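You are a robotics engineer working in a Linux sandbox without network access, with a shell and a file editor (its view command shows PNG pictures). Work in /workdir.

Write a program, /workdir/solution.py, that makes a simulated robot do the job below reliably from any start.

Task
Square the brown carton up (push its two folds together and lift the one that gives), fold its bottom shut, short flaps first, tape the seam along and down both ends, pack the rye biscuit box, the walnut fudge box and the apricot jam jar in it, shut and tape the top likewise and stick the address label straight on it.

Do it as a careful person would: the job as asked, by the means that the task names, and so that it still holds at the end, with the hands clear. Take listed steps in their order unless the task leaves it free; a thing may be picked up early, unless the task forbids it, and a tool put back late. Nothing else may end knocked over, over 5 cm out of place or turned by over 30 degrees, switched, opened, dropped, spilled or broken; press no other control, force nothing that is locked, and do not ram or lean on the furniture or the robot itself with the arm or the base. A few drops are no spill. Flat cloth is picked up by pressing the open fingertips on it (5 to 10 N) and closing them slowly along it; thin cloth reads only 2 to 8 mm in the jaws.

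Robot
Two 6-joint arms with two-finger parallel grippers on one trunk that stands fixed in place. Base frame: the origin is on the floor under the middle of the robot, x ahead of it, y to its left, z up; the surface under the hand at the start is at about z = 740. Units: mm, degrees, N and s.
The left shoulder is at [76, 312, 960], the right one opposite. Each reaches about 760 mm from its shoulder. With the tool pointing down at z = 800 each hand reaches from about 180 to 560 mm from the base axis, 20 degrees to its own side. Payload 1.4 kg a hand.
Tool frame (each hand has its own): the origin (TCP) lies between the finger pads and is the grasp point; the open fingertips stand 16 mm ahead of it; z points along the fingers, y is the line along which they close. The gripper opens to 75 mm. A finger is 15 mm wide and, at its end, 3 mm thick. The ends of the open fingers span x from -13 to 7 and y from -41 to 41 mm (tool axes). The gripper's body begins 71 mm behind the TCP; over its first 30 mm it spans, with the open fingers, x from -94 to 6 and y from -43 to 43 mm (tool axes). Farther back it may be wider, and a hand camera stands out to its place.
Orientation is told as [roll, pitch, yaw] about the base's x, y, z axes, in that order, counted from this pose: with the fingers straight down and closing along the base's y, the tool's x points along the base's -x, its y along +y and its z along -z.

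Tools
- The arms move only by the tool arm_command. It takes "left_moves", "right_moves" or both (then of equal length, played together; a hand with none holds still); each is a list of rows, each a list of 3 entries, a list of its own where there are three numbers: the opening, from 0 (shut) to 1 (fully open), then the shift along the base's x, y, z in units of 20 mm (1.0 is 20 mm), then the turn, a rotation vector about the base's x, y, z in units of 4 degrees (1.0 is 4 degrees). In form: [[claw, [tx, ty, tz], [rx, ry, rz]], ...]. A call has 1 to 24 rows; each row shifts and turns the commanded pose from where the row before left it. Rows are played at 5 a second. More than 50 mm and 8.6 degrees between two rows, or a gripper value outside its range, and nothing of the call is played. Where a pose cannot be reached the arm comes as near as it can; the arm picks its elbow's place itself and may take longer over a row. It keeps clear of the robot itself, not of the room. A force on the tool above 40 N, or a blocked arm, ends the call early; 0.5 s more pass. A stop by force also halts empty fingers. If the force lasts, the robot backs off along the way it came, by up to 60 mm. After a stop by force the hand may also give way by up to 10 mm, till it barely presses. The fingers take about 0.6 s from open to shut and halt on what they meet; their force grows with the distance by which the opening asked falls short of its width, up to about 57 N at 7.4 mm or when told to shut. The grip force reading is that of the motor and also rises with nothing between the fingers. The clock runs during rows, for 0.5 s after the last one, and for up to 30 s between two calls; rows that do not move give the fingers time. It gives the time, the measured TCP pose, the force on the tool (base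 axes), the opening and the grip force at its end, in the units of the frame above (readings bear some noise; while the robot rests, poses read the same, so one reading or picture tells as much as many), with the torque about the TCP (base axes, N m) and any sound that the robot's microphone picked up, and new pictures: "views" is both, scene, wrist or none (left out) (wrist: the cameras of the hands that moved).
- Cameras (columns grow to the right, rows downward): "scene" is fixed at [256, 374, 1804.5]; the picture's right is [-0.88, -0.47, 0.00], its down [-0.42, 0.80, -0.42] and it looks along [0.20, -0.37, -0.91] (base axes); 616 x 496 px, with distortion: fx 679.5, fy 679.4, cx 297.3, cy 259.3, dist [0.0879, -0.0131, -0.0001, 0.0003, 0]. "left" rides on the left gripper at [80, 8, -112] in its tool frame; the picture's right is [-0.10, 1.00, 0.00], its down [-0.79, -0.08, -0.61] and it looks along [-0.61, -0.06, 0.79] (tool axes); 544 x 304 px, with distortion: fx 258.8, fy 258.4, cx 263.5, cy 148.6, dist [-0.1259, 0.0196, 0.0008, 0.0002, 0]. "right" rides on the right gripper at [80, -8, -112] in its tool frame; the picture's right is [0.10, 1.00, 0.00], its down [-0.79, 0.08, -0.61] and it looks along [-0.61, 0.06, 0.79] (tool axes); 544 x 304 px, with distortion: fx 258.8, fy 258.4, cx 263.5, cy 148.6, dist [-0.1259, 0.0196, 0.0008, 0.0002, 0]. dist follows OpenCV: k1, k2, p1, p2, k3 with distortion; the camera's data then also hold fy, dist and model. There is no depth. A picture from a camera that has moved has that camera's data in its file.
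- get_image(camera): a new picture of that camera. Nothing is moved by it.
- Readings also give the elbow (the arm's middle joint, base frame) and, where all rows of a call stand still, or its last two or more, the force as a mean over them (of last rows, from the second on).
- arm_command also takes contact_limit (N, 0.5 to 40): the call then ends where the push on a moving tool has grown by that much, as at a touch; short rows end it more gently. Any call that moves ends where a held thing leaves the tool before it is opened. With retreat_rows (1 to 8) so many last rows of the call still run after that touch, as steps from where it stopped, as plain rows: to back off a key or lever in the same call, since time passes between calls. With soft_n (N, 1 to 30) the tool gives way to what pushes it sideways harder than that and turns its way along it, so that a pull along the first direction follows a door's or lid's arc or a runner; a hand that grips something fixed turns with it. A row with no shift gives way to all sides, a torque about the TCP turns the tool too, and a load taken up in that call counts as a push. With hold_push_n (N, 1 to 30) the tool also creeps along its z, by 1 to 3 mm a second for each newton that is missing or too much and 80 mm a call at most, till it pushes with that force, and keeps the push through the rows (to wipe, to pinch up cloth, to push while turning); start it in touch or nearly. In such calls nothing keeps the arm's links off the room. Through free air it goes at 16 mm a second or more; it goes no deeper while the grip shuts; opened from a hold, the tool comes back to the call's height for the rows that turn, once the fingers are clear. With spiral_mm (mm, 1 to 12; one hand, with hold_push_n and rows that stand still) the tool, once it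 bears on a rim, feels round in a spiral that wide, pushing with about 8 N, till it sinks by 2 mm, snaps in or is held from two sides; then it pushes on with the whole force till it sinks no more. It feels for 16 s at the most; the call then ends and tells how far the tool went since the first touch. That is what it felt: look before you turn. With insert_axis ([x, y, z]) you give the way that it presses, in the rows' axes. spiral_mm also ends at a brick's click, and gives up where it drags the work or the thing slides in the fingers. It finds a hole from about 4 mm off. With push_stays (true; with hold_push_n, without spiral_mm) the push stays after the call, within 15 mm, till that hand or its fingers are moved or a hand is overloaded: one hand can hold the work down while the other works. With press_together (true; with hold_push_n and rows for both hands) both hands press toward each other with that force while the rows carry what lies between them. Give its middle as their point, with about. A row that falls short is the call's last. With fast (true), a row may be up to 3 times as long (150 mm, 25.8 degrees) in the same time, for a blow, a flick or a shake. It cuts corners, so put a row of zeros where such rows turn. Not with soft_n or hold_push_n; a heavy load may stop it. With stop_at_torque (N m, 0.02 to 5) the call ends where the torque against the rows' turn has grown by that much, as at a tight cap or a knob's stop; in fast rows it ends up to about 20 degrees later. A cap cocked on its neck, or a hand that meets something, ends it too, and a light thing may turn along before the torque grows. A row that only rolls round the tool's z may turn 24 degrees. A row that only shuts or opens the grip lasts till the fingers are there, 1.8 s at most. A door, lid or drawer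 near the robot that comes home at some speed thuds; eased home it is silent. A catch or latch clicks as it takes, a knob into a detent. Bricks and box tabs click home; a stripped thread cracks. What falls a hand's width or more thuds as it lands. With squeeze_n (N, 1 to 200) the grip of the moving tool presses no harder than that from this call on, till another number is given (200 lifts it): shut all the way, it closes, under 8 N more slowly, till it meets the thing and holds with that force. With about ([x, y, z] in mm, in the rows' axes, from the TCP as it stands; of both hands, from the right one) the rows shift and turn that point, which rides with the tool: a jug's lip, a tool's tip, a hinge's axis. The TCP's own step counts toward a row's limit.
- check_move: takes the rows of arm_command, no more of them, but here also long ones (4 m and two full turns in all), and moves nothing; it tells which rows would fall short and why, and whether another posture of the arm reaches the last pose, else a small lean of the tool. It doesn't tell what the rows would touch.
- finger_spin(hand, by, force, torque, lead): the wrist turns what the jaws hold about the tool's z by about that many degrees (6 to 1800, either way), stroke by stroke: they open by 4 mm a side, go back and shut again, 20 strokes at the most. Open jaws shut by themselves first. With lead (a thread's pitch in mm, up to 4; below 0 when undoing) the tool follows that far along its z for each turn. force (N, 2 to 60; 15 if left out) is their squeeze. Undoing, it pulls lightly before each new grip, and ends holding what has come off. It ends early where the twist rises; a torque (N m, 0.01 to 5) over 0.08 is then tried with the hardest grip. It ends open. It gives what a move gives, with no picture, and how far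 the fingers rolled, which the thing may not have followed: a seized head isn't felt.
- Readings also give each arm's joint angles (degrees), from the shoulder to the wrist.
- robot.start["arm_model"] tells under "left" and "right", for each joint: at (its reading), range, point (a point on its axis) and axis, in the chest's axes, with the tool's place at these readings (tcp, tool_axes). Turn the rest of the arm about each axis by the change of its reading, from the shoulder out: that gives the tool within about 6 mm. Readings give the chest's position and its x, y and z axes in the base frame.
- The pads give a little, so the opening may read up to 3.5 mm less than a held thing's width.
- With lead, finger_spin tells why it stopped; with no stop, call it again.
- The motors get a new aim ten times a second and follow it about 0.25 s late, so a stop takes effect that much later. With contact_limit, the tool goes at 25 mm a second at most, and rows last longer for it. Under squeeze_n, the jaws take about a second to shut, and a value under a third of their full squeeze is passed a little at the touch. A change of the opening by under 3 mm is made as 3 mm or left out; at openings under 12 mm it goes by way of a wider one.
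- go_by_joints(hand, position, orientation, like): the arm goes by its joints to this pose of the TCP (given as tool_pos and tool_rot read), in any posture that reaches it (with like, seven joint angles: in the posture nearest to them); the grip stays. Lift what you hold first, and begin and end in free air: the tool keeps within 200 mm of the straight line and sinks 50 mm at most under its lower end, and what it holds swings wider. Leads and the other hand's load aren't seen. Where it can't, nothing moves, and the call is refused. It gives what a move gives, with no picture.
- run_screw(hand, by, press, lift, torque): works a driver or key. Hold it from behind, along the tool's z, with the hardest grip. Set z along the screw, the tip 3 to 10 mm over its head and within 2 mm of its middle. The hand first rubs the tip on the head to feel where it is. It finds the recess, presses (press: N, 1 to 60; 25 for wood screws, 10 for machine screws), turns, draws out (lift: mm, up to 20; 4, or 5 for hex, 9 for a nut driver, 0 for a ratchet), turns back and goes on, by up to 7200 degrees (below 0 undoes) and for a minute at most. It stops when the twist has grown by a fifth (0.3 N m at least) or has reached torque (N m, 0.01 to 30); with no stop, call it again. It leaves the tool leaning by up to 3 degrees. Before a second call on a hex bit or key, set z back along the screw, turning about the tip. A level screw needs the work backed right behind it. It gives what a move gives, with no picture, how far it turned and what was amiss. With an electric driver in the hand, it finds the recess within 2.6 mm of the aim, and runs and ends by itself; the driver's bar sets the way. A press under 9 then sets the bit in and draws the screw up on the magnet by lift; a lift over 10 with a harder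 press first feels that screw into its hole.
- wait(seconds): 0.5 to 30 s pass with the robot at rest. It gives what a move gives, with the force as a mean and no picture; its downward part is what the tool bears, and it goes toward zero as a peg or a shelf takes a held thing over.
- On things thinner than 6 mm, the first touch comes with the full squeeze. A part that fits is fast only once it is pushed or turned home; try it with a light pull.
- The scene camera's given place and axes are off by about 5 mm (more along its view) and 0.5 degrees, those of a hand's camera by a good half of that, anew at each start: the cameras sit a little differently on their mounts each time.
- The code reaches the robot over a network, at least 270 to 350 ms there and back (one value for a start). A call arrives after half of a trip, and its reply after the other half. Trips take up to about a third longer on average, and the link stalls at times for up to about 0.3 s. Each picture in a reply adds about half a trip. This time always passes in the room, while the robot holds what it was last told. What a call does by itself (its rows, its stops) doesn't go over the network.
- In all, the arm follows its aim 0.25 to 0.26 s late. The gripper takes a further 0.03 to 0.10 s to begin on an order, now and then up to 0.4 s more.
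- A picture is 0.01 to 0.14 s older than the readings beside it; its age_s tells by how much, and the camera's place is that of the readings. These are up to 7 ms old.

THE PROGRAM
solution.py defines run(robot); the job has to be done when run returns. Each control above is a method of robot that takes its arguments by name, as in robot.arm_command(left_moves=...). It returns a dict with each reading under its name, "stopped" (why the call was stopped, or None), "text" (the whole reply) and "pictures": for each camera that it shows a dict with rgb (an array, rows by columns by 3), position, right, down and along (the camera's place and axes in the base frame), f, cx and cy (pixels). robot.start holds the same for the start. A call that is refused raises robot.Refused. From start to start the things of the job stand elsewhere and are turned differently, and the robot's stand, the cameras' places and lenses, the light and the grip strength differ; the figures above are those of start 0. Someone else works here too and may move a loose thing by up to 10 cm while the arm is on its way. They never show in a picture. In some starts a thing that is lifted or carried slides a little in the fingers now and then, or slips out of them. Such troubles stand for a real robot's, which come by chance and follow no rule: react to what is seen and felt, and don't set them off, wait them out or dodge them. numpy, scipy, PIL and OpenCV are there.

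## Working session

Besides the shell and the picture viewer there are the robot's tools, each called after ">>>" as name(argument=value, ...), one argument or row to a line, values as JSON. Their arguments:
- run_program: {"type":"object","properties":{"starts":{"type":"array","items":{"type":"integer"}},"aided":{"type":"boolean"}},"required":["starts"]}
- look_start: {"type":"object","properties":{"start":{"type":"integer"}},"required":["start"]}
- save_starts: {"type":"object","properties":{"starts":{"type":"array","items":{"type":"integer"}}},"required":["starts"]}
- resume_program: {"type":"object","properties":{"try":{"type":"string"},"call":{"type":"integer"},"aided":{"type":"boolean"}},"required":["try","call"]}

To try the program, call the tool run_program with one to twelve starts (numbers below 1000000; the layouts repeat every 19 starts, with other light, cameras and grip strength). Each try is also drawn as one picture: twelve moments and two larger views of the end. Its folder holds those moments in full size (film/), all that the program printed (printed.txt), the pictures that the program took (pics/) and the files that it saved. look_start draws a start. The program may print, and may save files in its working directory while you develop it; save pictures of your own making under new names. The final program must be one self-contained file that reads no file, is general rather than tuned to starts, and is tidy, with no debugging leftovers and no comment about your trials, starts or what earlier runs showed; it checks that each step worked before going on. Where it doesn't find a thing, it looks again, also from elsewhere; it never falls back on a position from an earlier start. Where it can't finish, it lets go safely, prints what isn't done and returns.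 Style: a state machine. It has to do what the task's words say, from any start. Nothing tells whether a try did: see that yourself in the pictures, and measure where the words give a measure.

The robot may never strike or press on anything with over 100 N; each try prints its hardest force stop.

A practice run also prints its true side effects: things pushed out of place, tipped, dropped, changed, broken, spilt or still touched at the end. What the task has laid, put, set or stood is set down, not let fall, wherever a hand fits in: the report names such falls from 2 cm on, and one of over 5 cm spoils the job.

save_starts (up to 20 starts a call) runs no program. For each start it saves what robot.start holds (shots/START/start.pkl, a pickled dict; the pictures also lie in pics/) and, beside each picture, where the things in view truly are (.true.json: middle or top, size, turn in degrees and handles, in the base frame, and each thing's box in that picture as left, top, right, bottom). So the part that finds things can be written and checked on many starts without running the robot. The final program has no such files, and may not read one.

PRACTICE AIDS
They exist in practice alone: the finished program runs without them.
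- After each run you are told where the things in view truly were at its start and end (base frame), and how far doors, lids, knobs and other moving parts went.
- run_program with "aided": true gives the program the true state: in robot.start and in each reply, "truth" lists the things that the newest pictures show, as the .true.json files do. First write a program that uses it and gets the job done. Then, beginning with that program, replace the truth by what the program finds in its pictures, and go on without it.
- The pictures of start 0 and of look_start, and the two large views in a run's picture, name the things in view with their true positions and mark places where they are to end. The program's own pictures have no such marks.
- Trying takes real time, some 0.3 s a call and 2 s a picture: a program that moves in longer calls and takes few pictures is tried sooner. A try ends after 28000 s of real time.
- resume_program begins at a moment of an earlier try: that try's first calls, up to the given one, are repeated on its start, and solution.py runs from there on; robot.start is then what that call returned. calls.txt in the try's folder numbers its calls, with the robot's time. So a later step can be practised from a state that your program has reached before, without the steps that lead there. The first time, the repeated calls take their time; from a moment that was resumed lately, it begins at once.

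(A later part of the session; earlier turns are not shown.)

>>> run_program(
  starts=[14,15,17,1,7],
  aided=true,
)

```text
start 14: the program crashed; ended at 8 s after 3 calls; force stops 0; side effects: none; picture: runs/088_start14/film.png
truly, at the start (base frame, mm): brown carton middle [344.0, 83.0, 742.0], turned -83.0 degrees; rye biscuit box middle [333.0, 250.0, 760.0], turned -179.0 degrees; brown carton inside top [297.0, 78.0, 818.0], turned -83.0 degrees; walnut fudge box middle [223.0, 294.0, 758.0], turned -80.0 degrees; apricot jam jar middle [456.0, 313.0, 765.0], turned -113.0 degrees; address label middle [401.0, -246.0, 815.0], turned -87.0 degrees; brown carton back bottom flap middle [271.0, -76.0, 751.0], turned to 0.0 degrees (shut 90.0, open 0.0); brown carton back wall middle [362.0, -65.0, 751.0], turned to 178.0 degrees (shut 90.0, open 0.0); brown carton front bottom flap middle [253.0, 73.0, 742.0], turned to 0.0 degrees (shut 90.0, open 0.0); brown carton left bottom flap middle [254.0, 98.0, 748.0], turned to 0.0 degrees (shut 90.0, open 0.0); brown carton left wall middle [341.0, 108.0, 748.0], turned to 2.0 degrees (shut 90.0, open 0.0); brown carton back top flap middle [453.0, -54.0, 751.0], turned to 0.0 degrees (shut 90.0, open 0.0); brown carton left top flap middle [428.0, 119.0, 748.0], turned to 0.0 degrees (shut 90.0, open 0.0); brown carton front top flap middle [435.0, 94.0, 742.0], turned to 0.0 degrees (shut 90.0, open 0.0); label feeder middle [431.0, -244.0, 777.0], turned -87.0 degrees; parcel leaflet middle [669.0, -6.0, 873.0], turned -94.0 degrees
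truly, at the end (base frame, mm): brown carton middle [344.0, 83.0, 742.0], turned -83.0 degrees; rye biscuit box middle [333.0, 250.0, 760.0], turned -179.0 degrees; brown carton inside top [297.0, 78.0, 818.0], turned -83.0 degrees; walnut fudge box middle [223.0, 294.0, 758.0], turned -80.0 degrees; apricot jam jar middle [456.0, 313.0, 765.0], turned -113.0 degrees; address label middle [401.0, -246.0, 815.0], turned -87.0 degrees; red tape gun middle [363.0, -420.0, 769.0], turned -7.0 degrees; label feeder middle [431.0, -244.0, 777.0], turned -87.0 degrees
truly, parts that move: brown carton back bottom flap turns from 90 (shut) to 0 (open) degrees: 0 at the start, 0 to 0 on the way, 0 at the end; brown carton back wall turns from 90 (shut) to 0 (open) degrees: 178 at the start, 178 to 178 on the way, 178 at the end; brown carton front bottom flap turns from 90 (shut) to 0 (open) degrees: 0 at the start, 0 to 0 on the way, 0 at the end; brown carton left bottom flap turns from 90 (shut) to 0 (open) degrees: 0 at the start, 0 to 0 on the way, 0 at the end; brown carton left wall turns from 90 (shut) to 0 (open) degrees: 2 at the start, 2 to 2 on the way, 2 at the end; brown carton back top flap turns from 90 (shut) to 0 (open) degrees: 0 at the start, 0 to 0 on the way, 0 at the end; brown carton left top flap turns from 90 (shut) to 0 (open) degrees: 0 at the start, 0 to 0 on the way, 0 at the end; brown carton front top flap turns from 90 (shut) to 0 (open) degrees: 0 at the start, 0 to 0 on the way, 0 at the end
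1 4 s real, 1 cpu
Traceback (most recent call last):
  File "solution.py", line 5, in run
    try: j.survey()
         ~~~~~~~~^^
  File "/workdir/v/prog.py", line 896, in survey
    middle = vec(*world['flat carton'][:2], TABLE)
                  ~~~~~^^^^^^^^^^^^^^^
  File "/workdir/v/prog.py", line 742, in __getitem__
    return self.mean[self.slots[name]]
                     ~~~~~~~~~~^^^^^^
KeyError: 'flat carton'

start 15: the program ran to its end; ended at 94 s after 36 calls; force stops 0; side effects: none; picture: runs/088_start15/film.png
truly, at the start (base frame, mm): rye biscuit box middle [504.0, 308.0, 760.0], turned -102.0 degrees; brown carton inside top [446.0, 91.0, 818.0], turned -120.0 degrees; walnut fudge box middle [378.0, 300.0, 758.0], turned 173.0 degrees; apricot jam jar middle [596.0, 356.0, 765.0], turned -113.0 degrees; address label middle [534.0, -203.0, 815.0], turned -93.0 degrees; brown carton back bottom flap middle [334.0, -17.0, 751.0], turned to 0.0 degrees (shut 90.0, open 0.0); brown carton right bottom flap middle [325.0, -41.0, 744.0], turned to -0.0 degrees (shut 90.0, open 0.0); brown carton back wall middle [413.0, -62.0, 751.0], turned to 178.0 degrees (shut 90.0, open 0.0); brown carton right wall middle [400.0, -84.0, 744.0], turned to 2.0 degrees (shut 90.0, open 0.0); brown carton front bottom flap middle [408.0, 113.0, 742.0], turned to 0.0 degrees (shut 90.0, open 0.0); brown carton left bottom flap middle [424.0, 133.0, 748.0], turned to 0.0 degrees (shut 90.0, open 0.0); brown carton right top flap middle [476.0, -128.0, 744.0], turned to -0.0 degrees (shut 90.0, open 0.0); brown carton back top flap middle [492.0, -108.0, 751.0], turned to 0.0 degrees (shut 90.0, open 0.0); brown carton left wall middle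 [500.0, 89.0, 748.0], turned to 2.0 degrees (shut 90.0, open 0.0); brown carton front top flap middle [567.0, 22.0, 742.0], turned to 0.0 degrees (shut 90.0, open 0.0); brown carton left top flap middle [576.0, 46.0, 748.0], turned to 0.0 degrees (shut 90.0, open 0.0)
truly, at the end (base frame, mm): brown carton middle [487.0, 68.0, 742.0], turned -120.0 degrees; rye biscuit box middle [504.0, 308.0, 760.0], turned -102.0 degrees; brown carton inside top [446.0, 91.0, 818.0], turned -120.0 degrees; walnut fudge box middle [378.0, 300.0, 758.0], turned 173.0 degrees; apricot jam jar middle [596.0, 356.0, 765.0], turned -113.0 degrees; address label middle [534.0, -203.0, 815.0], turned -93.0 degrees; red tape gun middle [539.0, -379.0, 769.0], turned 2.0 degrees
truly, parts that move: brown carton back bottom flap turns from 90 (shut) to 0 (open) degrees: 0 at the start, 0 to 0 on the way, 0 at the end; brown carton right bottom flap turns from 90 (shut) to 0 (open) degrees: -0 at the start, -0 to -0 on the way, -0 at the end; brown carton back wall turns from 90 (shut) to 0 (open) degrees: 178 at the start, 178 to 178 on the way, 178 at the end; brown carton right wall turns from 90 (shut) to 0 (open) degrees: 2 at the start, 2 to 2 on the way, 2 at the end; brown carton front bottom flap turns from 90 (shut) to 0 (open) degrees: 0 at the start, 0 to 0 on the way, 0 at the end; brown carton left bottom flap turns from 90 (shut) to 0 (open) degrees: 0 at the start, 0 to 0 on the way, 0 at the end; brown carton right top flap turns from 90 (shut) to 0 (open) degrees: -0 at the start, -0 to -0 on the way, -0 at the end; brown carton back top flap turns from 90 (shut) to 0 (open) degrees: 0 at the start, 0 to 0 on the way, 0 at the end
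13 42 s real, 2 cpu

start 17: the program ran to its end; ended at 94 s after 36 calls; force stops 0; side effects: none; picture: runs/088_start17/film.png
truly, at the start (base frame, mm): rye biscuit box middle [431.0, 424.0, 760.0], turned -55.0 degrees; brown carton inside top [365.0, 142.0, 818.0], turned -121.0 degrees; walnut fudge box middle [281.0, 378.0, 758.0], turned 2.0 degrees; apricot jam jar middle [532.0, 348.0, 765.0], turned -98.0 degrees; address label middle [481.0, -161.0, 815.0], turned -89.0 degrees; red tape gun middle [418.0, -348.0, 769.0], turned -13.0 degrees; brown carton left bottom flap middle [343.0, 184.0, 748.0], turned to 0.0 degrees (shut 90.0, open 0.0); brown carton front bottom flap middle [327.0, 165.0, 742.0], turned to 0.0 degrees (shut 90.0, open 0.0); brown carton left wall middle [418.0, 139.0, 748.0], turned to 2.0 degrees (shut 90.0, open 0.0); label feeder middle [512.0, -160.0, 777.0], turned -89.0 degrees; brown carton back bottom flap middle [250.0, 36.0, 751.0], turned to 0.0 degrees (shut 90.0, open 0.0); brown carton right top flap middle [390.0, -77.0, 744.0], turned to -0.0 degrees (shut 90.0, open 0.0); brown carton right bottom flap middle [240.0, 12.0, 744.0], turned to -0.0 degrees (shut 90.0, open 0.0); brown carton left top flap middle [493.0, 95.0, 748.0], turned to 0.0 degrees (shut 90.0, open 0.0); brown carton back wall middle [328.0, -11.0, 751.0], turned to 178.0 degrees (shut 90.0, open 0.0); brown carton back top flap middle [407.0, -58.0, 751.0], turned to 0.0 degrees (shut 90.0, open 0.0)
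truly, at the end (base frame, mm): brown carton middle [405.0, 118.0, 742.0], turned -121.0 degrees; rye biscuit box middle [431.0, 424.0, 760.0], turned -55.0 degrees; brown carton inside top [365.0, 142.0, 818.0], turned -121.0 degrees; walnut fudge box middle [281.0, 378.0, 758.0], turned 2.0 degrees; apricot jam jar middle [532.0, 348.0, 765.0], turned -98.0 degrees; address label middle [481.0, -161.0, 815.0], turned -89.0 degrees; red tape gun middle [418.0, -348.0, 769.0], turned -13.0 degrees; brown carton left bottom flap middle [343.0, 184.0, 748.0], turned to 0.0 degrees (shut 90.0, open 0.0); brown carton front bottom flap middle [327.0, 165.0, 742.0], turned to 0.0 degrees (shut 90.0, open 0.0)
truly, parts that move: brown carton left bottom flap turns from 90 (shut) to 0 (open) degrees: 0 at the start, 0 to 0 on the way, 0 at the end; brown carton front bottom flap turns from 90 (shut) to 0 (open) degrees: 0 at the start, 0 to 0 on the way, 0 at the end; brown carton left wall turns from 90 (shut) to 0 (open) degrees: 2 at the start, 2 to 2 on the way, 2 at the end; brown carton back bottom flap turns from 90 (shut) to 0 (open) degrees: 0 at the start, 0 to 0 on the way, 0 at the end; brown carton right top flap turns from 90 (shut) to 0 (open) degrees: -0 at the start, -0 to -0 on the way, -0 at the end; brown carton right bottom flap turns from 90 (shut) to 0 (open) degrees: -0 at the start, -0 to -0 on the way, -0 at the end; brown carton left top flap turns from 90 (shut) to 0 (open) degrees: 0 at the start, 0 to 0 on the way, 0 at the end; brown carton back wall turns from 90 (shut) to 0 (open) degrees: 178 at the start, 178 to 178 on the way, 178 at the end
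13 42 s real, 2 cpu

start 1: the program ran to its end; ended at 102 s after 37 calls; force stops 0; side effects: none; picture: runs/088_start1/film.png
truly, at the start (base frame, mm): rye biscuit box middle [361.0, 370.0, 760.0], turned 61.0 degrees; brown carton inside top [299.0, 126.0, 818.0], turned -119.0 degrees; walnut fudge box middle [221.0, 379.0, 758.0], turned -113.0 degrees; apricot jam jar middle [464.0, 309.0, 765.0], turned -80.0 degrees; address label middle [389.0, -215.0, 815.0], turned -92.0 degrees; brown carton back wall middle [267.0, -28.0, 751.0], turned to 178.0 degrees (shut 90.0, open 0.0); brown carton back bottom flap middle [188.0, 16.0, 751.0], turned to 0.0 degrees (shut 90.0, open 0.0); brown carton back top flap middle [347.0, -72.0, 751.0], turned to 0.0 degrees (shut 90.0, open 0.0); brown carton left wall middle [353.0, 125.0, 748.0], turned to 2.0 degrees (shut 90.0, open 0.0); brown carton front bottom flap middle [261.0, 147.0, 742.0], turned to 0.0 degrees (shut 90.0, open 0.0); brown carton left bottom flap middle [276.0, 167.0, 748.0], turned to 0.0 degrees (shut 90.0, open 0.0); brown carton front top flap middle [420.0, 59.0, 742.0], turned to 0.0 degrees (shut 90.0, open 0.0); brown carton left top flap middle [429.0, 82.0, 748.0], turned to 0.0 degrees (shut 90.0, open 0.0); label feeder middle [419.0, -216.0, 777.0], turned -92.0 degrees; parcel leaflet middle [653.0, 90.0, 873.0], turned -90.0 degrees; red tape gun middle [320.0, -387.0, 769.0], turned -2.0 degrees
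truly, at the end (base frame, mm): brown carton middle [340.0, 103.0, 742.0], turned -119.0 degrees; rye biscuit box middle [361.0, 370.0, 760.0], turned 61.0 degrees; brown carton inside top [299.0, 126.0, 818.0], turned -119.0 degrees; walnut fudge box middle [221.0, 379.0, 758.0], turned -113.0 degrees; apricot jam jar middle [464.0, 309.0, 765.0], turned -80.0 degrees; address label middle [389.0, -215.0, 815.0], turned -92.0 degrees; red tape gun middle [320.0, -387.0, 769.0], turned -2.0 degrees; label feeder middle [419.0, -216.0, 777.0], turned -92.0 degrees; brown carton left bottom flap middle [276.0, 167.0, 748.0], turned to 0.0 degrees (shut 90.0, open 0.0)
truly, parts that move: brown carton back wall turns from 90 (shut) to 0 (open) degrees: 178 at the start, 178 to 178 on the way, 178 at the end; brown carton back bottom flap turns from 90 (shut) to 0 (open) degrees: 0 at the start, 0 to 0 on the way, 0 at the end; brown carton back top flap turns from 90 (shut) to 0 (open) degrees: 0 at the start, 0 to 0 on the way, 0 at the end; brown carton left wall turns from 90 (shut) to 0 (open) degrees: 2 at the start, 2 to 2 on the way, 2 at the end; brown carton front bottom flap turns from 90 (shut) to 0 (open) degrees: 0 at the start, 0 to 0 on the way, 0 at the end; brown carton left bottom flap turns from 90 (shut) to 0 (open) degrees: 0 at the start, 0 to 0 on the way, 0 at the end; brown carton front top flap turns from 90 (shut) to 0 (open) degrees: 0 at the start, 0 to 0 on the way, 0 at the end; brown carton left top flap turns from 90 (shut) to 0 (open) degrees: 0 at the start, 0 to 0 on the way, 0 at the end
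13 42 s real, 2 cpu

start 7: the program ran to its end; ended at 102 s after 36 calls; force stops 0; side effects: none; picture: runs/088_start7/film.png
truly, at the start (base frame, mm): brown carton middle [359.0, 25.0, 742.0], turned -90.0 degrees; rye biscuit box middle [400.0, 240.0, 760.0], turned -90.0 degrees; brown carton inside top [312.0, 25.0, 818.0], turned -90.0 degrees; walnut fudge box middle [305.0, 212.0, 758.0], turned -80.0 degrees; apricot jam jar middle [495.0, 230.0, 765.0], turned -90.0 degrees; address label middle [485.0, -320.0, 815.0], turned -90.0 degrees; brown carton back wall middle [359.0, -125.0, 751.0], turned to 178.0 degrees (shut 90.0, open 0.0); brown carton back bottom flap middle [268.0, -125.0, 751.0], turned to 0.0 degrees (shut 90.0, open 0.0); brown carton back top flap middle [451.0, -125.0, 751.0], turned to 0.0 degrees (shut 90.0, open 0.0); brown carton front bottom flap middle [268.0, 25.0, 742.0], turned to 0.0 degrees (shut 90.0, open 0.0); brown carton left wall middle [359.0, 50.0, 748.0], turned to 2.0 degrees (shut 90.0, open 0.0); brown carton left bottom flap middle [272.0, 50.0, 748.0], turned to 0.0 degrees (shut 90.0, open 0.0); brown carton left top flap middle [447.0, 50.0, 748.0], turned to 0.0 degrees (shut 90.0, open 0.0); brown carton front top flap middle [451.0, 25.0, 742.0], turned to 0.0 degrees (shut 90.0, open 0.0); label feeder middle [515.0, -320.0, 777.0], turned -90.0 degrees; red tape gun middle [386.0, -455.0, 769.0], turned 0.0 degrees
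truly, at the end (base frame, mm): brown carton middle [359.0, 25.0, 742.0], turned -90.0 degrees; rye biscuit box middle [400.0, 240.0, 760.0], turned -90.0 degrees; brown carton inside top [312.0, 25.0, 818.0], turned -90.0 degrees; walnut fudge box middle [305.0, 212.0, 758.0], turned -80.0 degrees; apricot jam jar middle [495.0, 230.0, 765.0], turned -90.0 degrees; address label middle [485.0, -320.0, 815.0], turned -90.0 degrees; red tape gun middle [386.0, -455.0, 769.0], turned 0.0 degrees; label feeder middle [515.0, -320.0, 777.0], turned -90.0 degrees
truly, parts that move: brown carton back wall turns from 90 (shut) to 0 (open) degrees: 178 at the start, 178 to 178 on the way, 178 at the end; brown carton back bottom flap turns from 90 (shut) to 0 (open) degrees: 0 at the start, 0 to 0 on the way, 0 at the end; brown carton back top flap turns from 90 (shut) to 0 (open) degrees: 0 at the start, 0 to 0 on the way, 0 at the end; brown carton front bottom flap turns from 90 (shut) to 0 (open) degrees: 0 at the start, 0 to 0 on the way, 0 at the end; brown carton left wall turns from 90 (shut) to 0 (open) degrees: 2 at the start, 2 to 2 on the way, 2 at the end; brown carton left bottom flap turns from 90 (shut) to 0 (open) degrees: 0 at the start, 0 to 0 on the way, 0 at the end; brown carton left top flap turns from 90 (shut) to 0 (open) degrees: 0 at the start, 0 to 0 on the way, 0 at the end; brown carton front top flap turns from 90 (shut) to 0 (open) degrees: 0 at the start, 0 to 0 on the way, 0 at the end
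13 43 s real, 2 cpu
```

```bash
cd /workdir; python3 - <<'E'
import glob,cv2,numpy as np
ims=[cv2.imread(sorted(glob.glob(d+'/pics/*scene.png'))[-1]) for d in sorted(glob.glob('runs/088_*'))]
ims+=[ims[0]*0]*(6-len(ims))
cv2.imwrite('v/a.png',cv2.resize(np.vstack([np.hstack(ims[:3]),np.hstack(ims[3:])]),None,fx=.8,fy=.8))
E
```

```text
(no output)
```

View /workdir/v/a.png

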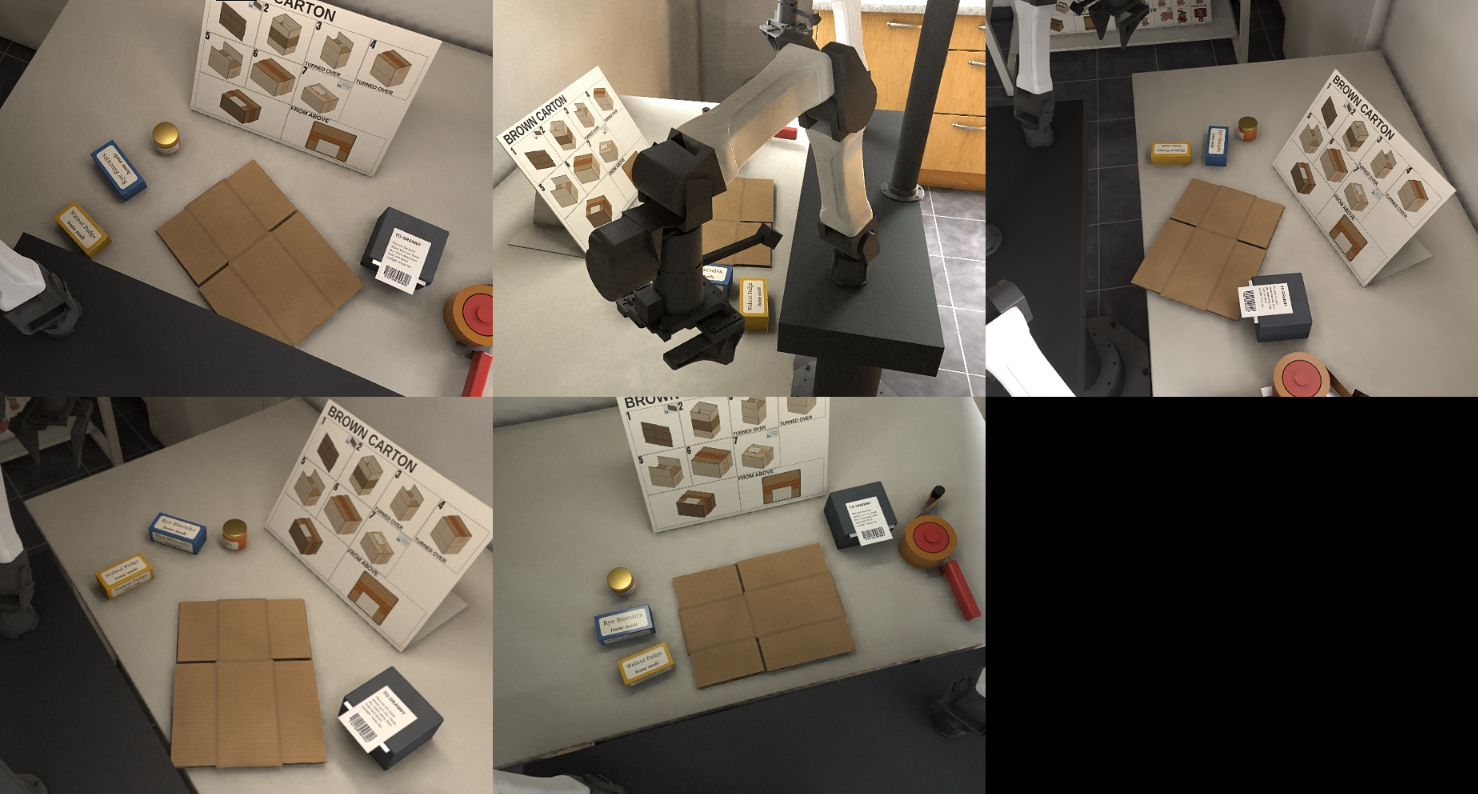

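```bash
cd /workdir; ls; wc -l src/*.py dev/*.py; cat src/a_arms.py
```

```text
dev
pics
runs
shots
solution.py
src
st
start0
v
   401 src/a_arms.py
   461 src/b_eyes.py
    47 src/c_job.py
    11 dev/cal1.py
    33 dev/cal2.py
    23 dev/cal3.py
    29 dev/cam.py
    28 dev/camerr.py
   110 dev/col.py
    22 dev/colr.py
    20 dev/fake.py
    14 dev/fitk.py
    12 dev/flap.py
    88 dev/fold.py
    28 dev/gs.py
    19 dev/gun.py
    28 dev/harness.py
    64 dev/kin.py
    13 dev/lay.py
   108 dev/lib.py
     2 dev/p.py
     8 dev/pinch.py
   149 dev/see.py
    22 dev/sheet.py
    62 dev/srch.py
    18 dev/t.py
    16 dev/tab.py
    13 dev/tab2.py
    15 dev/turn.py
    22 dev/x1.py
    23 dev/x2.py
    25 dev/x3.py
     8 dev/x4.py
    30 dev/x_fold.py
    11 dev/z.py
  1983 total
"""Square a carton up, shut and tape it, pack it and label it, with two arms.

Lengths are in mm, angles in degrees, forces in N. The parts, in order: geometry,
the arms, the cameras, what is known of the room, and the job as a state machine.
"""
from collections import namedtuple

import cv2
import numpy as np
from scipy.ndimage import gaussian_filter1d
from scipy.sparse.csgraph import dijkstra
from scipy.spatial.transform import Rotation


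class Trouble(Exception):
    """A step did not work."""


class Blocked(Trouble):
    """An arm met something."""


# ---------------------------------------------------------------- geometry

X, Y, Z = np.eye(3)
DOWN = np.diag([-1., 1., -1.])
TABLE = 740.

# aim: where the tool is to be once the joints have given way, if that is not p.
Pose = namedtuple('Pose', 'p R grip aim', defaults=(None, None, None))
Block = namedtuple('Block', 'mid axes half stuff')


def vec(*values):
    return np.array(values, float)


def norm(v):
    return np.linalg.norm(v, axis=-1)


def unit(v):
    return np.asarray(v, float) / norm(v)


def sin(angle):
    return np.sin(np.radians(angle))


def cos(angle):
    return np.cos(np.radians(angle))


def atan2(y, x):
    return np.degrees(np.arctan2(y, x))


def wrap(angle, period=360):
    return (angle + period / 2) % period - period / 2


def ramp(x, zero, one):
    return np.clip((x - zero) / (one - zero), 0, 1)


def turn(rotvec):
    return cv2.Rodrigues(np.radians(rotvec).astype(float))[0]


def turn_of(R):
    return np.degrees(Rotation.from_matrix(R).as_rotvec())


def rot(axis, angle):
    return turn(unit(axis) * angle)


def heading(azimuth, dip=0):
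    return vec(cos(azimuth) * cos(dip), sin(azimuth) * cos(dip), -sin(dip))


def frame(z, y=None, x=None):
    """Axes with the given z, and y or x as near to the given one as can be."""
    z = unit(z)
    if y is None:
        y = np.cross(z, x)
    y = unit(y - z * (y @ z))
    return np.column_stack([np.cross(y, z), y, z])


def block(mid, size, stuff='robot', axes=np.eye(3)):
    return Block(np.asarray(mid, float), axes, np.asarray(size, float) / 2, stuff)


def drum(mid, radius, height, stuff):
    return [block(mid, (1.966 * radius, .526 * radius, height), stuff, rot(Z, t)) for t in range(0, 180, 30)]


def sheet(corner, u, v, thickness=3.5):
    normal = unit(np.cross(u, v))
    axes = np.column_stack([unit(u), unit(v), normal])
    return block(corner + (u + v) / 2, (norm(u), norm(v), thickness), 'card', axes)


def moved(blocks, p, R):
    return [Block(p + R @ b.mid, R @ b.axes, b.half, b.stuff) for b in blocks]


def stacked(blocks):
    return [np.array([b[i] for b in blocks]) for i in range(3)]


def distances(points, blocks):
    """From each point to the nearest block; below zero inside it."""
    mid, axes, half = stacked(blocks)
    local = points @ axes.transpose(1, 0, 2).reshape(3, -1) - np.einsum('bi,bij->bj', mid, axes).ravel()
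    out = np.abs(local.reshape(points.shape[:-1] + (-1, 3))) - half
    return (norm(np.maximum(out, 0)) + np.minimum(out.max(-1), 0)).min(-1)


# ---------------------------------------------------------------- the arms

HANDS = ('left', 'right')
SIDE = {'left': 1, 'right': -1}
OTHER = {'left': 'right', 'right': 'left'}
LIMITS = np.array([[-148, 173], [-88, 118], [2, 175], [-88, 88], [2, 178], [-118, 118]], float)
STIFFNESS = vec(300, 280, 300, 15, 14, 11)  # N m per radian
UPPER_ARM, FOREARM, ELBOW_BEND = 264., np.hypot(245, 60), atan2(60, 245)
OPENING = 75.
BODY = [block((-80, 0, 440), (450, 860, 870)), block((-60, 0, 1300), (150, 150, 900))]


def solve(hand, p, R):
    """Joint angles for a pose, and by how many degrees they stay inside their limits."""
    side = SIDE[hand]
    wrist = p - 166.3 * R[:, 2] - 44 * R[:, 0] - (60, 300 * side, 960)
    swivel = atan2(wrist[1], wrist[0])
    local = rot(Z, -swivel) @ R
    yaw = atan2(local[1, 2], np.hypot(local[0, 2], local[2, 2]))
    pitch = atan2(-local[2, 2], local[0, 2])
    rest = (rot(Y, pitch) @ rot(Z, yaw)).T @ local
    out, up = norm(wrist[:2]) - 20 - 74 * cos(pitch), wrist[2] + 74 * sin(pitch)
    span = max(np.hypot(out, up), 20)
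    shoulder, elbow = np.degrees(np.arccos(np.clip([
        (UPPER_ARM ** 2 + span ** 2 - FOREARM ** 2) / (2 * UPPER_ARM * span),
        (UPPER_ARM ** 2 + FOREARM ** 2 - span ** 2) / (2 * UPPER_ARM * FOREARM)], -1, 1)))
    lift = 90 - atan2(up, out) - shoulder
    fore = lift + 90 - elbow + ELBOW_BEND
    roll = atan2(rest[2, 1], rest[1, 1])
    q = vec(-side * swivel, lift, 90 + fore - lift, pitch - fore, 90 + side * yaw, -side * roll)
    slack = min((q - LIMITS[:, 0]).min(), (LIMITS[:, 1] - q).min(), .6 * (UPPER_ARM + FOREARM - span))
    return q, slack


def slack(hand, pose):
    return solve(hand, pose.p, pose.R)[1]


def chain(hand, q):
    """For rows of joint angles: the TCP, the tool's axes, and a point and the axis of each joint."""
    side = SIDE[hand]
    q = np.atleast_2d(q) - (0, 0, 90, 0, 90, 0)
    links = (((0, 0, 0), -side * Z), ((20, 0, 0), Y), ((0, 0, 264), Y),
             ((245, 0, 60), Y), ((74, 0, 0), side * Z), ((0, 0, 0), -side * X))
    at, R, points, axes = vec(60, 300 * side, 960), np.tile(np.eye(3), (len(q), 1, 1)), [], []
    for angles, (step, axis) in zip(q.T, links):
        at = at + R @ vec(*step)
        points.append(at)
        axes.append(R @ axis)
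        R = R @ Rotation.from_rotvec(np.radians(angles)[:, None] * axis).as_matrix()
    R = R @ rot(Y, 90)
    return at + R @ vec(44, 0, 166.3), R, np.stack(points, 1), np.stack(axes, 1)


def pose_of(hand, q):
    p, R = chain(hand, q)[:2]
    return Pose(p[0], R[0])


def offset_pose(hand, pose, offsets):
    return pose_of(hand, solve(hand, pose.p, pose.R)[0] + offsets)


def pushing(hand, pose, *loads):
    """What to command so that the soft joints leave the tool at pose while it exerts loads (force, point)."""
    q = solve(hand, pose.p, pose.R)[0]
    points, axes = (part[0] for part in chain(hand, q)[2:])
    torque = sum((np.cross(at - points, force) * axes).sum(1) for force, at in loads) / 1000
    return pose_of(hand, q + np.degrees(torque / STIFFNESS))._replace(grip=pose.grip, aim=pose.p)


def tip_corner(R, along, grip=0):
    """The corner of the fingertips that leads along that direction, in tool axes."""
    local = R.T @ along
    return vec(7 if local[0] > 0 else -13, (3 + grip * OPENING / 2) * np.sign(local[1]), 16)


def balls(hand, q, grip, load=()):
    """Middles and radii of balls that cover the arm, for rows of joint angles."""
    half = grip * OPENING / 2
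    finger = ((-3, 2, 9, 9), (-6, 4, -6, 13), (-28, 4, -10, 11), (-8, 7, -28, 15), (-48, 6, -30, 14),
              (-10, 9, -54, 17), (-42, 9, -54, 17), (-76, 9, -54, 17))
    tool = [(x, s * (half + y), z, r) for x, y, z, r in finger for s in (1, -1)]
    tool += [(x, y, -80, 19) for x in (-78, -44, -10) for y in (-29, 0, 29)]
    tool += [(-80, 0, -106, 20), (-44, 0, -115, 35), (-44, 0, -150, 35)]
    tool += [(x, 8 * SIDE[hand], -112, r) for x, r in ((10, 11), (32, 11), (54, 11), (80, 21))]
    tool = np.array(tool + list(load), float)
    p, R, points, _ = chain(hand, q)
    middles, radii = [p[:, None] + tool[:, :3] @ R.transpose(0, 2, 1)], list(tool[:, 3])
    for a, b, count, radius in ((4, 3, 3, 37), (3, 2, 7, 36), (2, 1, 7, 38)):
        along = np.linspace(0, 1, count)[:, None]
        middles.append(points[:, a, None] + (points[:, b, None] - points[:, a, None]) * along)
        radii += [radius] * count
    return np.concatenate(middles, 1), np.array(radii)


def arm_blocks(hand, pose, pad):
    """The arm as the cameras see it; the fingers and their base come first."""
    blocks = []
    for s in (1, -1):
        for z, back in ((8, -20), (-8, -38), (-24, -58), (-40, -80), (-60, -95)):
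            thick = 3 + (24 - z) * .27
            mid = ((back + 7) / 2, s * (pose.grip * OPENING + thick) / 2, z)
            blocks.append(block(mid, vec(7 - back, thick, 18) + pad))
    blocks += [block((-44, 0, -82), vec(104, 96, 30) + pad), block((-44, 0, -150), vec(66, 66, 120) + pad),
               block((35, 8 * SIDE[hand], -112), vec(120, 24, 26) + pad)]
    blocks = moved(blocks, pose.p, pose.R)
    points = chain(hand, solve(hand, pose.p, pose.R)[0])[2][0]
    for a, b in zip(points[1:4], points[2:5]):
        axes = frame(b - a, y=np.cross(b - a, Z) + 1e-6)
        blocks.append(block((a + b) / 2, vec(80, 90, norm(b - a) + 50) + pad, axes=axes))
    return blocks


class Arms:
    """Both arms, in true poses: the joints' offsets are taken out of readings and commands."""

    def __init__(self, robot):
        self.robot = robot
        self.reply = robot.start
        self.offsets = {hand: np.zeros(6) for hand in HANDS}
        self.trim = {hand: np.zeros(3) for hand in HANDS}
        self.load = {hand: () for hand in HANDS}
        self.sent = {hand: self.reading(hand) for hand in HANDS}
        self.heard = ''
        self.random = np.random.default_rng(0)

    def gap(self, hand):
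        return self.reply[hand + '_finger_gap']

    def force(self, hand):
        return vec(*self.reply[hand + '_ft_force'])

    def reading(self, hand):
        R = Rotation.from_euler('xyz', self.reply[hand + '_tool_rot'], degrees=True).as_matrix() @ DOWN
        return Pose(vec(*self.reply[hand + '_tool_pos']), R, float(np.clip(self.gap(hand) / OPENING, 0, 1)))

    def pose(self, hand):
        reading = self.reading(hand)
        return offset_pose(hand, reading, self.offsets[hand])._replace(grip=reading.grip)

    def goal(self, hand):
        return offset_pose(hand, self.sent[hand], self.offsets[hand])._replace(grip=self.sent[hand].grip)

    def wait(self, seconds):
        self.reply = self.robot.wait(seconds=seconds)

    def play(self, tracks, **options):
        """Plays one pose a row for each hand; tells whether a touch that was asked for ended it."""
        count = max(map(len, tracks.values()))
        for first in range(0, count, 24):
            moves, sent = {}, dict(self.sent)
            for hand, track in tracks.items():
                rows = moves[hand + '_moves'] = []
                for i in range(first, min(first + 24, count)):
                    pose = track[min(i, len(track) - 1)]
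                    new = offset_pose(hand, pose, -self.offsets[hand])._replace(grip=float(pose.grip))
                    shift, swing = new.p - sent[hand].p, turn_of(new.R @ sent[hand].R.T)
                    rows.append([new.grip, (shift / 20).tolist(), (swing / 4).tolist()])
                    sent[hand] = new
            self.reply = self.robot.arm_command(**moves, **options)
            self.sent = sent
            text, stopped = self.reply['text'], self.reply['stopped']
            self.heard += ' '.join(line for line in text.split('\n') if 'heard' in line)
            for hand in tracks:
                if stopped or hand + ' hand out of reach' in text:
                    self.sent[hand] = self.reading(hand)._replace(grip=sent[hand].grip)
            if stopped and 'contact_limit' in options:
                return True
            if stopped:
                raise Blocked(str(stopped))
        return False

    def move(self, step=30, swing=7, rest=0, learn=0, **given):
        """Goes straight through the poses given for each hand, both in step.

        learn is the share of the last pose's miss that is added to the moves that follow.
        """
        ways = {hand: given.pop(hand) for hand in HANDS if hand in given}
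        ways = {hand: way if isinstance(way, list) else [way] for hand, way in ways.items()}
        now = {hand: self.goal(hand) for hand in ways}
        tracks = {hand: [] for hand in ways}
        for k in range(max(map(len, ways.values()))):
            to = {}
            for hand, way in ways.items():
                p, R, grip, _ = way[min(k, len(way) - 1)]
                to[hand] = Pose(now[hand].p if p is None else p + self.trim[hand],
                                now[hand].R if R is None else R, now[hand].grip if grip is None else grip)
            turns = {hand: turn_of(to[hand].R @ now[hand].R.T) for hand in ways}
            need = max(max(norm(to[hand].p - now[hand].p) / step, norm(turns[hand]) / swing) for hand in ways)
            count = max(int(np.ceil(need - .01)), 1)
            for hand in ways:
                for part in np.arange(1, count + 1) / count:
                    p = now[hand].p + (to[hand].p - now[hand].p) * part
                    tracks[hand].append(Pose(p, turn(turns[hand] * part) @ now[hand].R, to[hand].grip))
            now = to
        touched = self.play({hand: track + track[-1:] * rest for hand, track in tracks.items()}, **given)
        if learn and not touched:
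            for hand, way in ways.items():
                self.correct(hand, way[-1], learn)
        return touched

    def correct(self, hand, pose, share):
        if pose.p is not None:
            trim = self.trim[hand] + share * ((pose.p if pose.aim is None else pose.aim) - self.pose(hand).p)
            self.trim[hand] = trim * min(1, 16 / max(norm(trim), 1e-6))

    def shift(self, hand, by, grip=None, **options):
        return self.move(**{hand: Pose(self.goal(hand).p - self.trim[hand] + by, None, grip)}, **options)

    def jaws(self, hand, grip, **options):
        self.move(**{hand: Pose(None, None, grip)}, rest=2, **options)

    def clearance(self, hand, q, grip, blocks, other=None):
        """For rows of joint angles, how far each of the arm's balls is from the blocks and the other arm."""
        middles, radii = balls(hand, q, grip, self.load[hand])
        name = OTHER[hand]
        other = self.pose(name) if other is None else other
        theirs, sizes = balls(name, solve(name, other.p, other.R)[0], other.grip, self.load[name])
        squares = (middles ** 2).sum(-1)[..., None] + (theirs[0] ** 2).sum(-1) - 2 * middles @ theirs[0].T
        apart = (np.sqrt(np.maximum(squares, 0)) - sizes).min(-1)
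        return np.minimum(np.minimum(distances(middles, blocks + BODY), apart), middles[..., 2] - TABLE) - radii

    def route(self, hand, start, end, blocks):
        """Joint angles to pass through on a way that keeps clear of everything."""
        grip = max(start.grip, end.grip)
        ends = np.array([solve(hand, pose.p, pose.R)[0] for pose in (start, end)])
        at_ends = self.clearance(hand, ends, grip, blocks)
        weights = vec(6, 6, 5, 4, 3.5, 2)

        def free(q, margin):
            away = norm((q[:, None] - ends) * weights)[..., None]
            need = np.minimum((at_ends - 3 + .12 * away).min(1), margin)
            return (self.clearance(hand, q, grip, blocks) >= need).all(1)

        def between(a, b):
            return np.linspace(a, b, int(norm((b - a) * weights) / 14) + 2)

        nodes = list(ends)
        for pose in (start, end):
            for by in (Z * 45, Z * 110, -pose.R[:, 2] * 45, -pose.R[:, 2] * 100):
                nodes.append(np.clip(solve(hand, pose.p + by, pose.R)[0], LIMITS[:, 0] + 3, LIMITS[:, 1] - 3))
        for margin, spread in ((22, 8), (20, 16), (14, 28), (8, 20), (2, 35)):
            line = ends[0] + (ends[1] - ends[0]) * self.random.uniform(-.1, 1.1, (90, 1))
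            drawn = line + self.random.normal(size=(90, 6)) * spread + vec(0, -.6, 0, 0, 0, 0) * spread
            drawn = np.vstack([nodes[2:], np.clip(drawn, LIMITS[:, 0] + 3, LIMITS[:, 1] - 3)])
            graph = np.vstack([ends, drawn[free(drawn, margin)]])
            cost, tried = norm((graph[:, None] - graph) * weights) + 15, set()
            for _ in range(120):
                length, before = dijkstra(cost, indices=1, return_predecessors=True)
                if not np.isfinite(length[0]):
                    break
                way = [0]
                while way[-1] != 1:
                    way.append(before[way[-1]])
                for a, b in zip(way, way[1:]):
                    if (a, b) not in tried and not free(between(graph[a], graph[b]), margin).all():
                        cost[a, b] = cost[b, a] = 0
                        break
                    tried.add((a, b))
                else:
                    return graph[way]
        raise Trouble(f'the {hand} arm finds no free way')

    def travel(self, hand, pose, blocks, step=35):
        """Goes to a pose through free air, round the blocks, and notes by how much it missed."""
        start = self.goal(hand)
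        pose = pose._replace(grip=start.grip if pose.grip is None else pose.grip)
        if slack(hand, pose) < 0:
            raise Trouble(f'the {hand} arm cannot reach its place')
        way, track = self.route(hand, start, pose, blocks), []
        for a, b in zip(way, way[1:]):
            p, R = chain(hand, np.linspace(a, b, 21))[:2]
            swing = norm(turn_of(R[1:] @ R[:-1].transpose(0, 2, 1))).max()
            count = int(20 * max(norm(np.diff(p, axis=0)).max() / step, swing / 7.5)) + 1
            track += [Pose(*row, pose.grip) for row in zip(*chain(hand, np.linspace(a, b, count + 1)[1:])[:2])]
        self.trim[hand] = np.zeros(3)
        self.play({hand: track})
        self.correct(hand, pose, .9)
```

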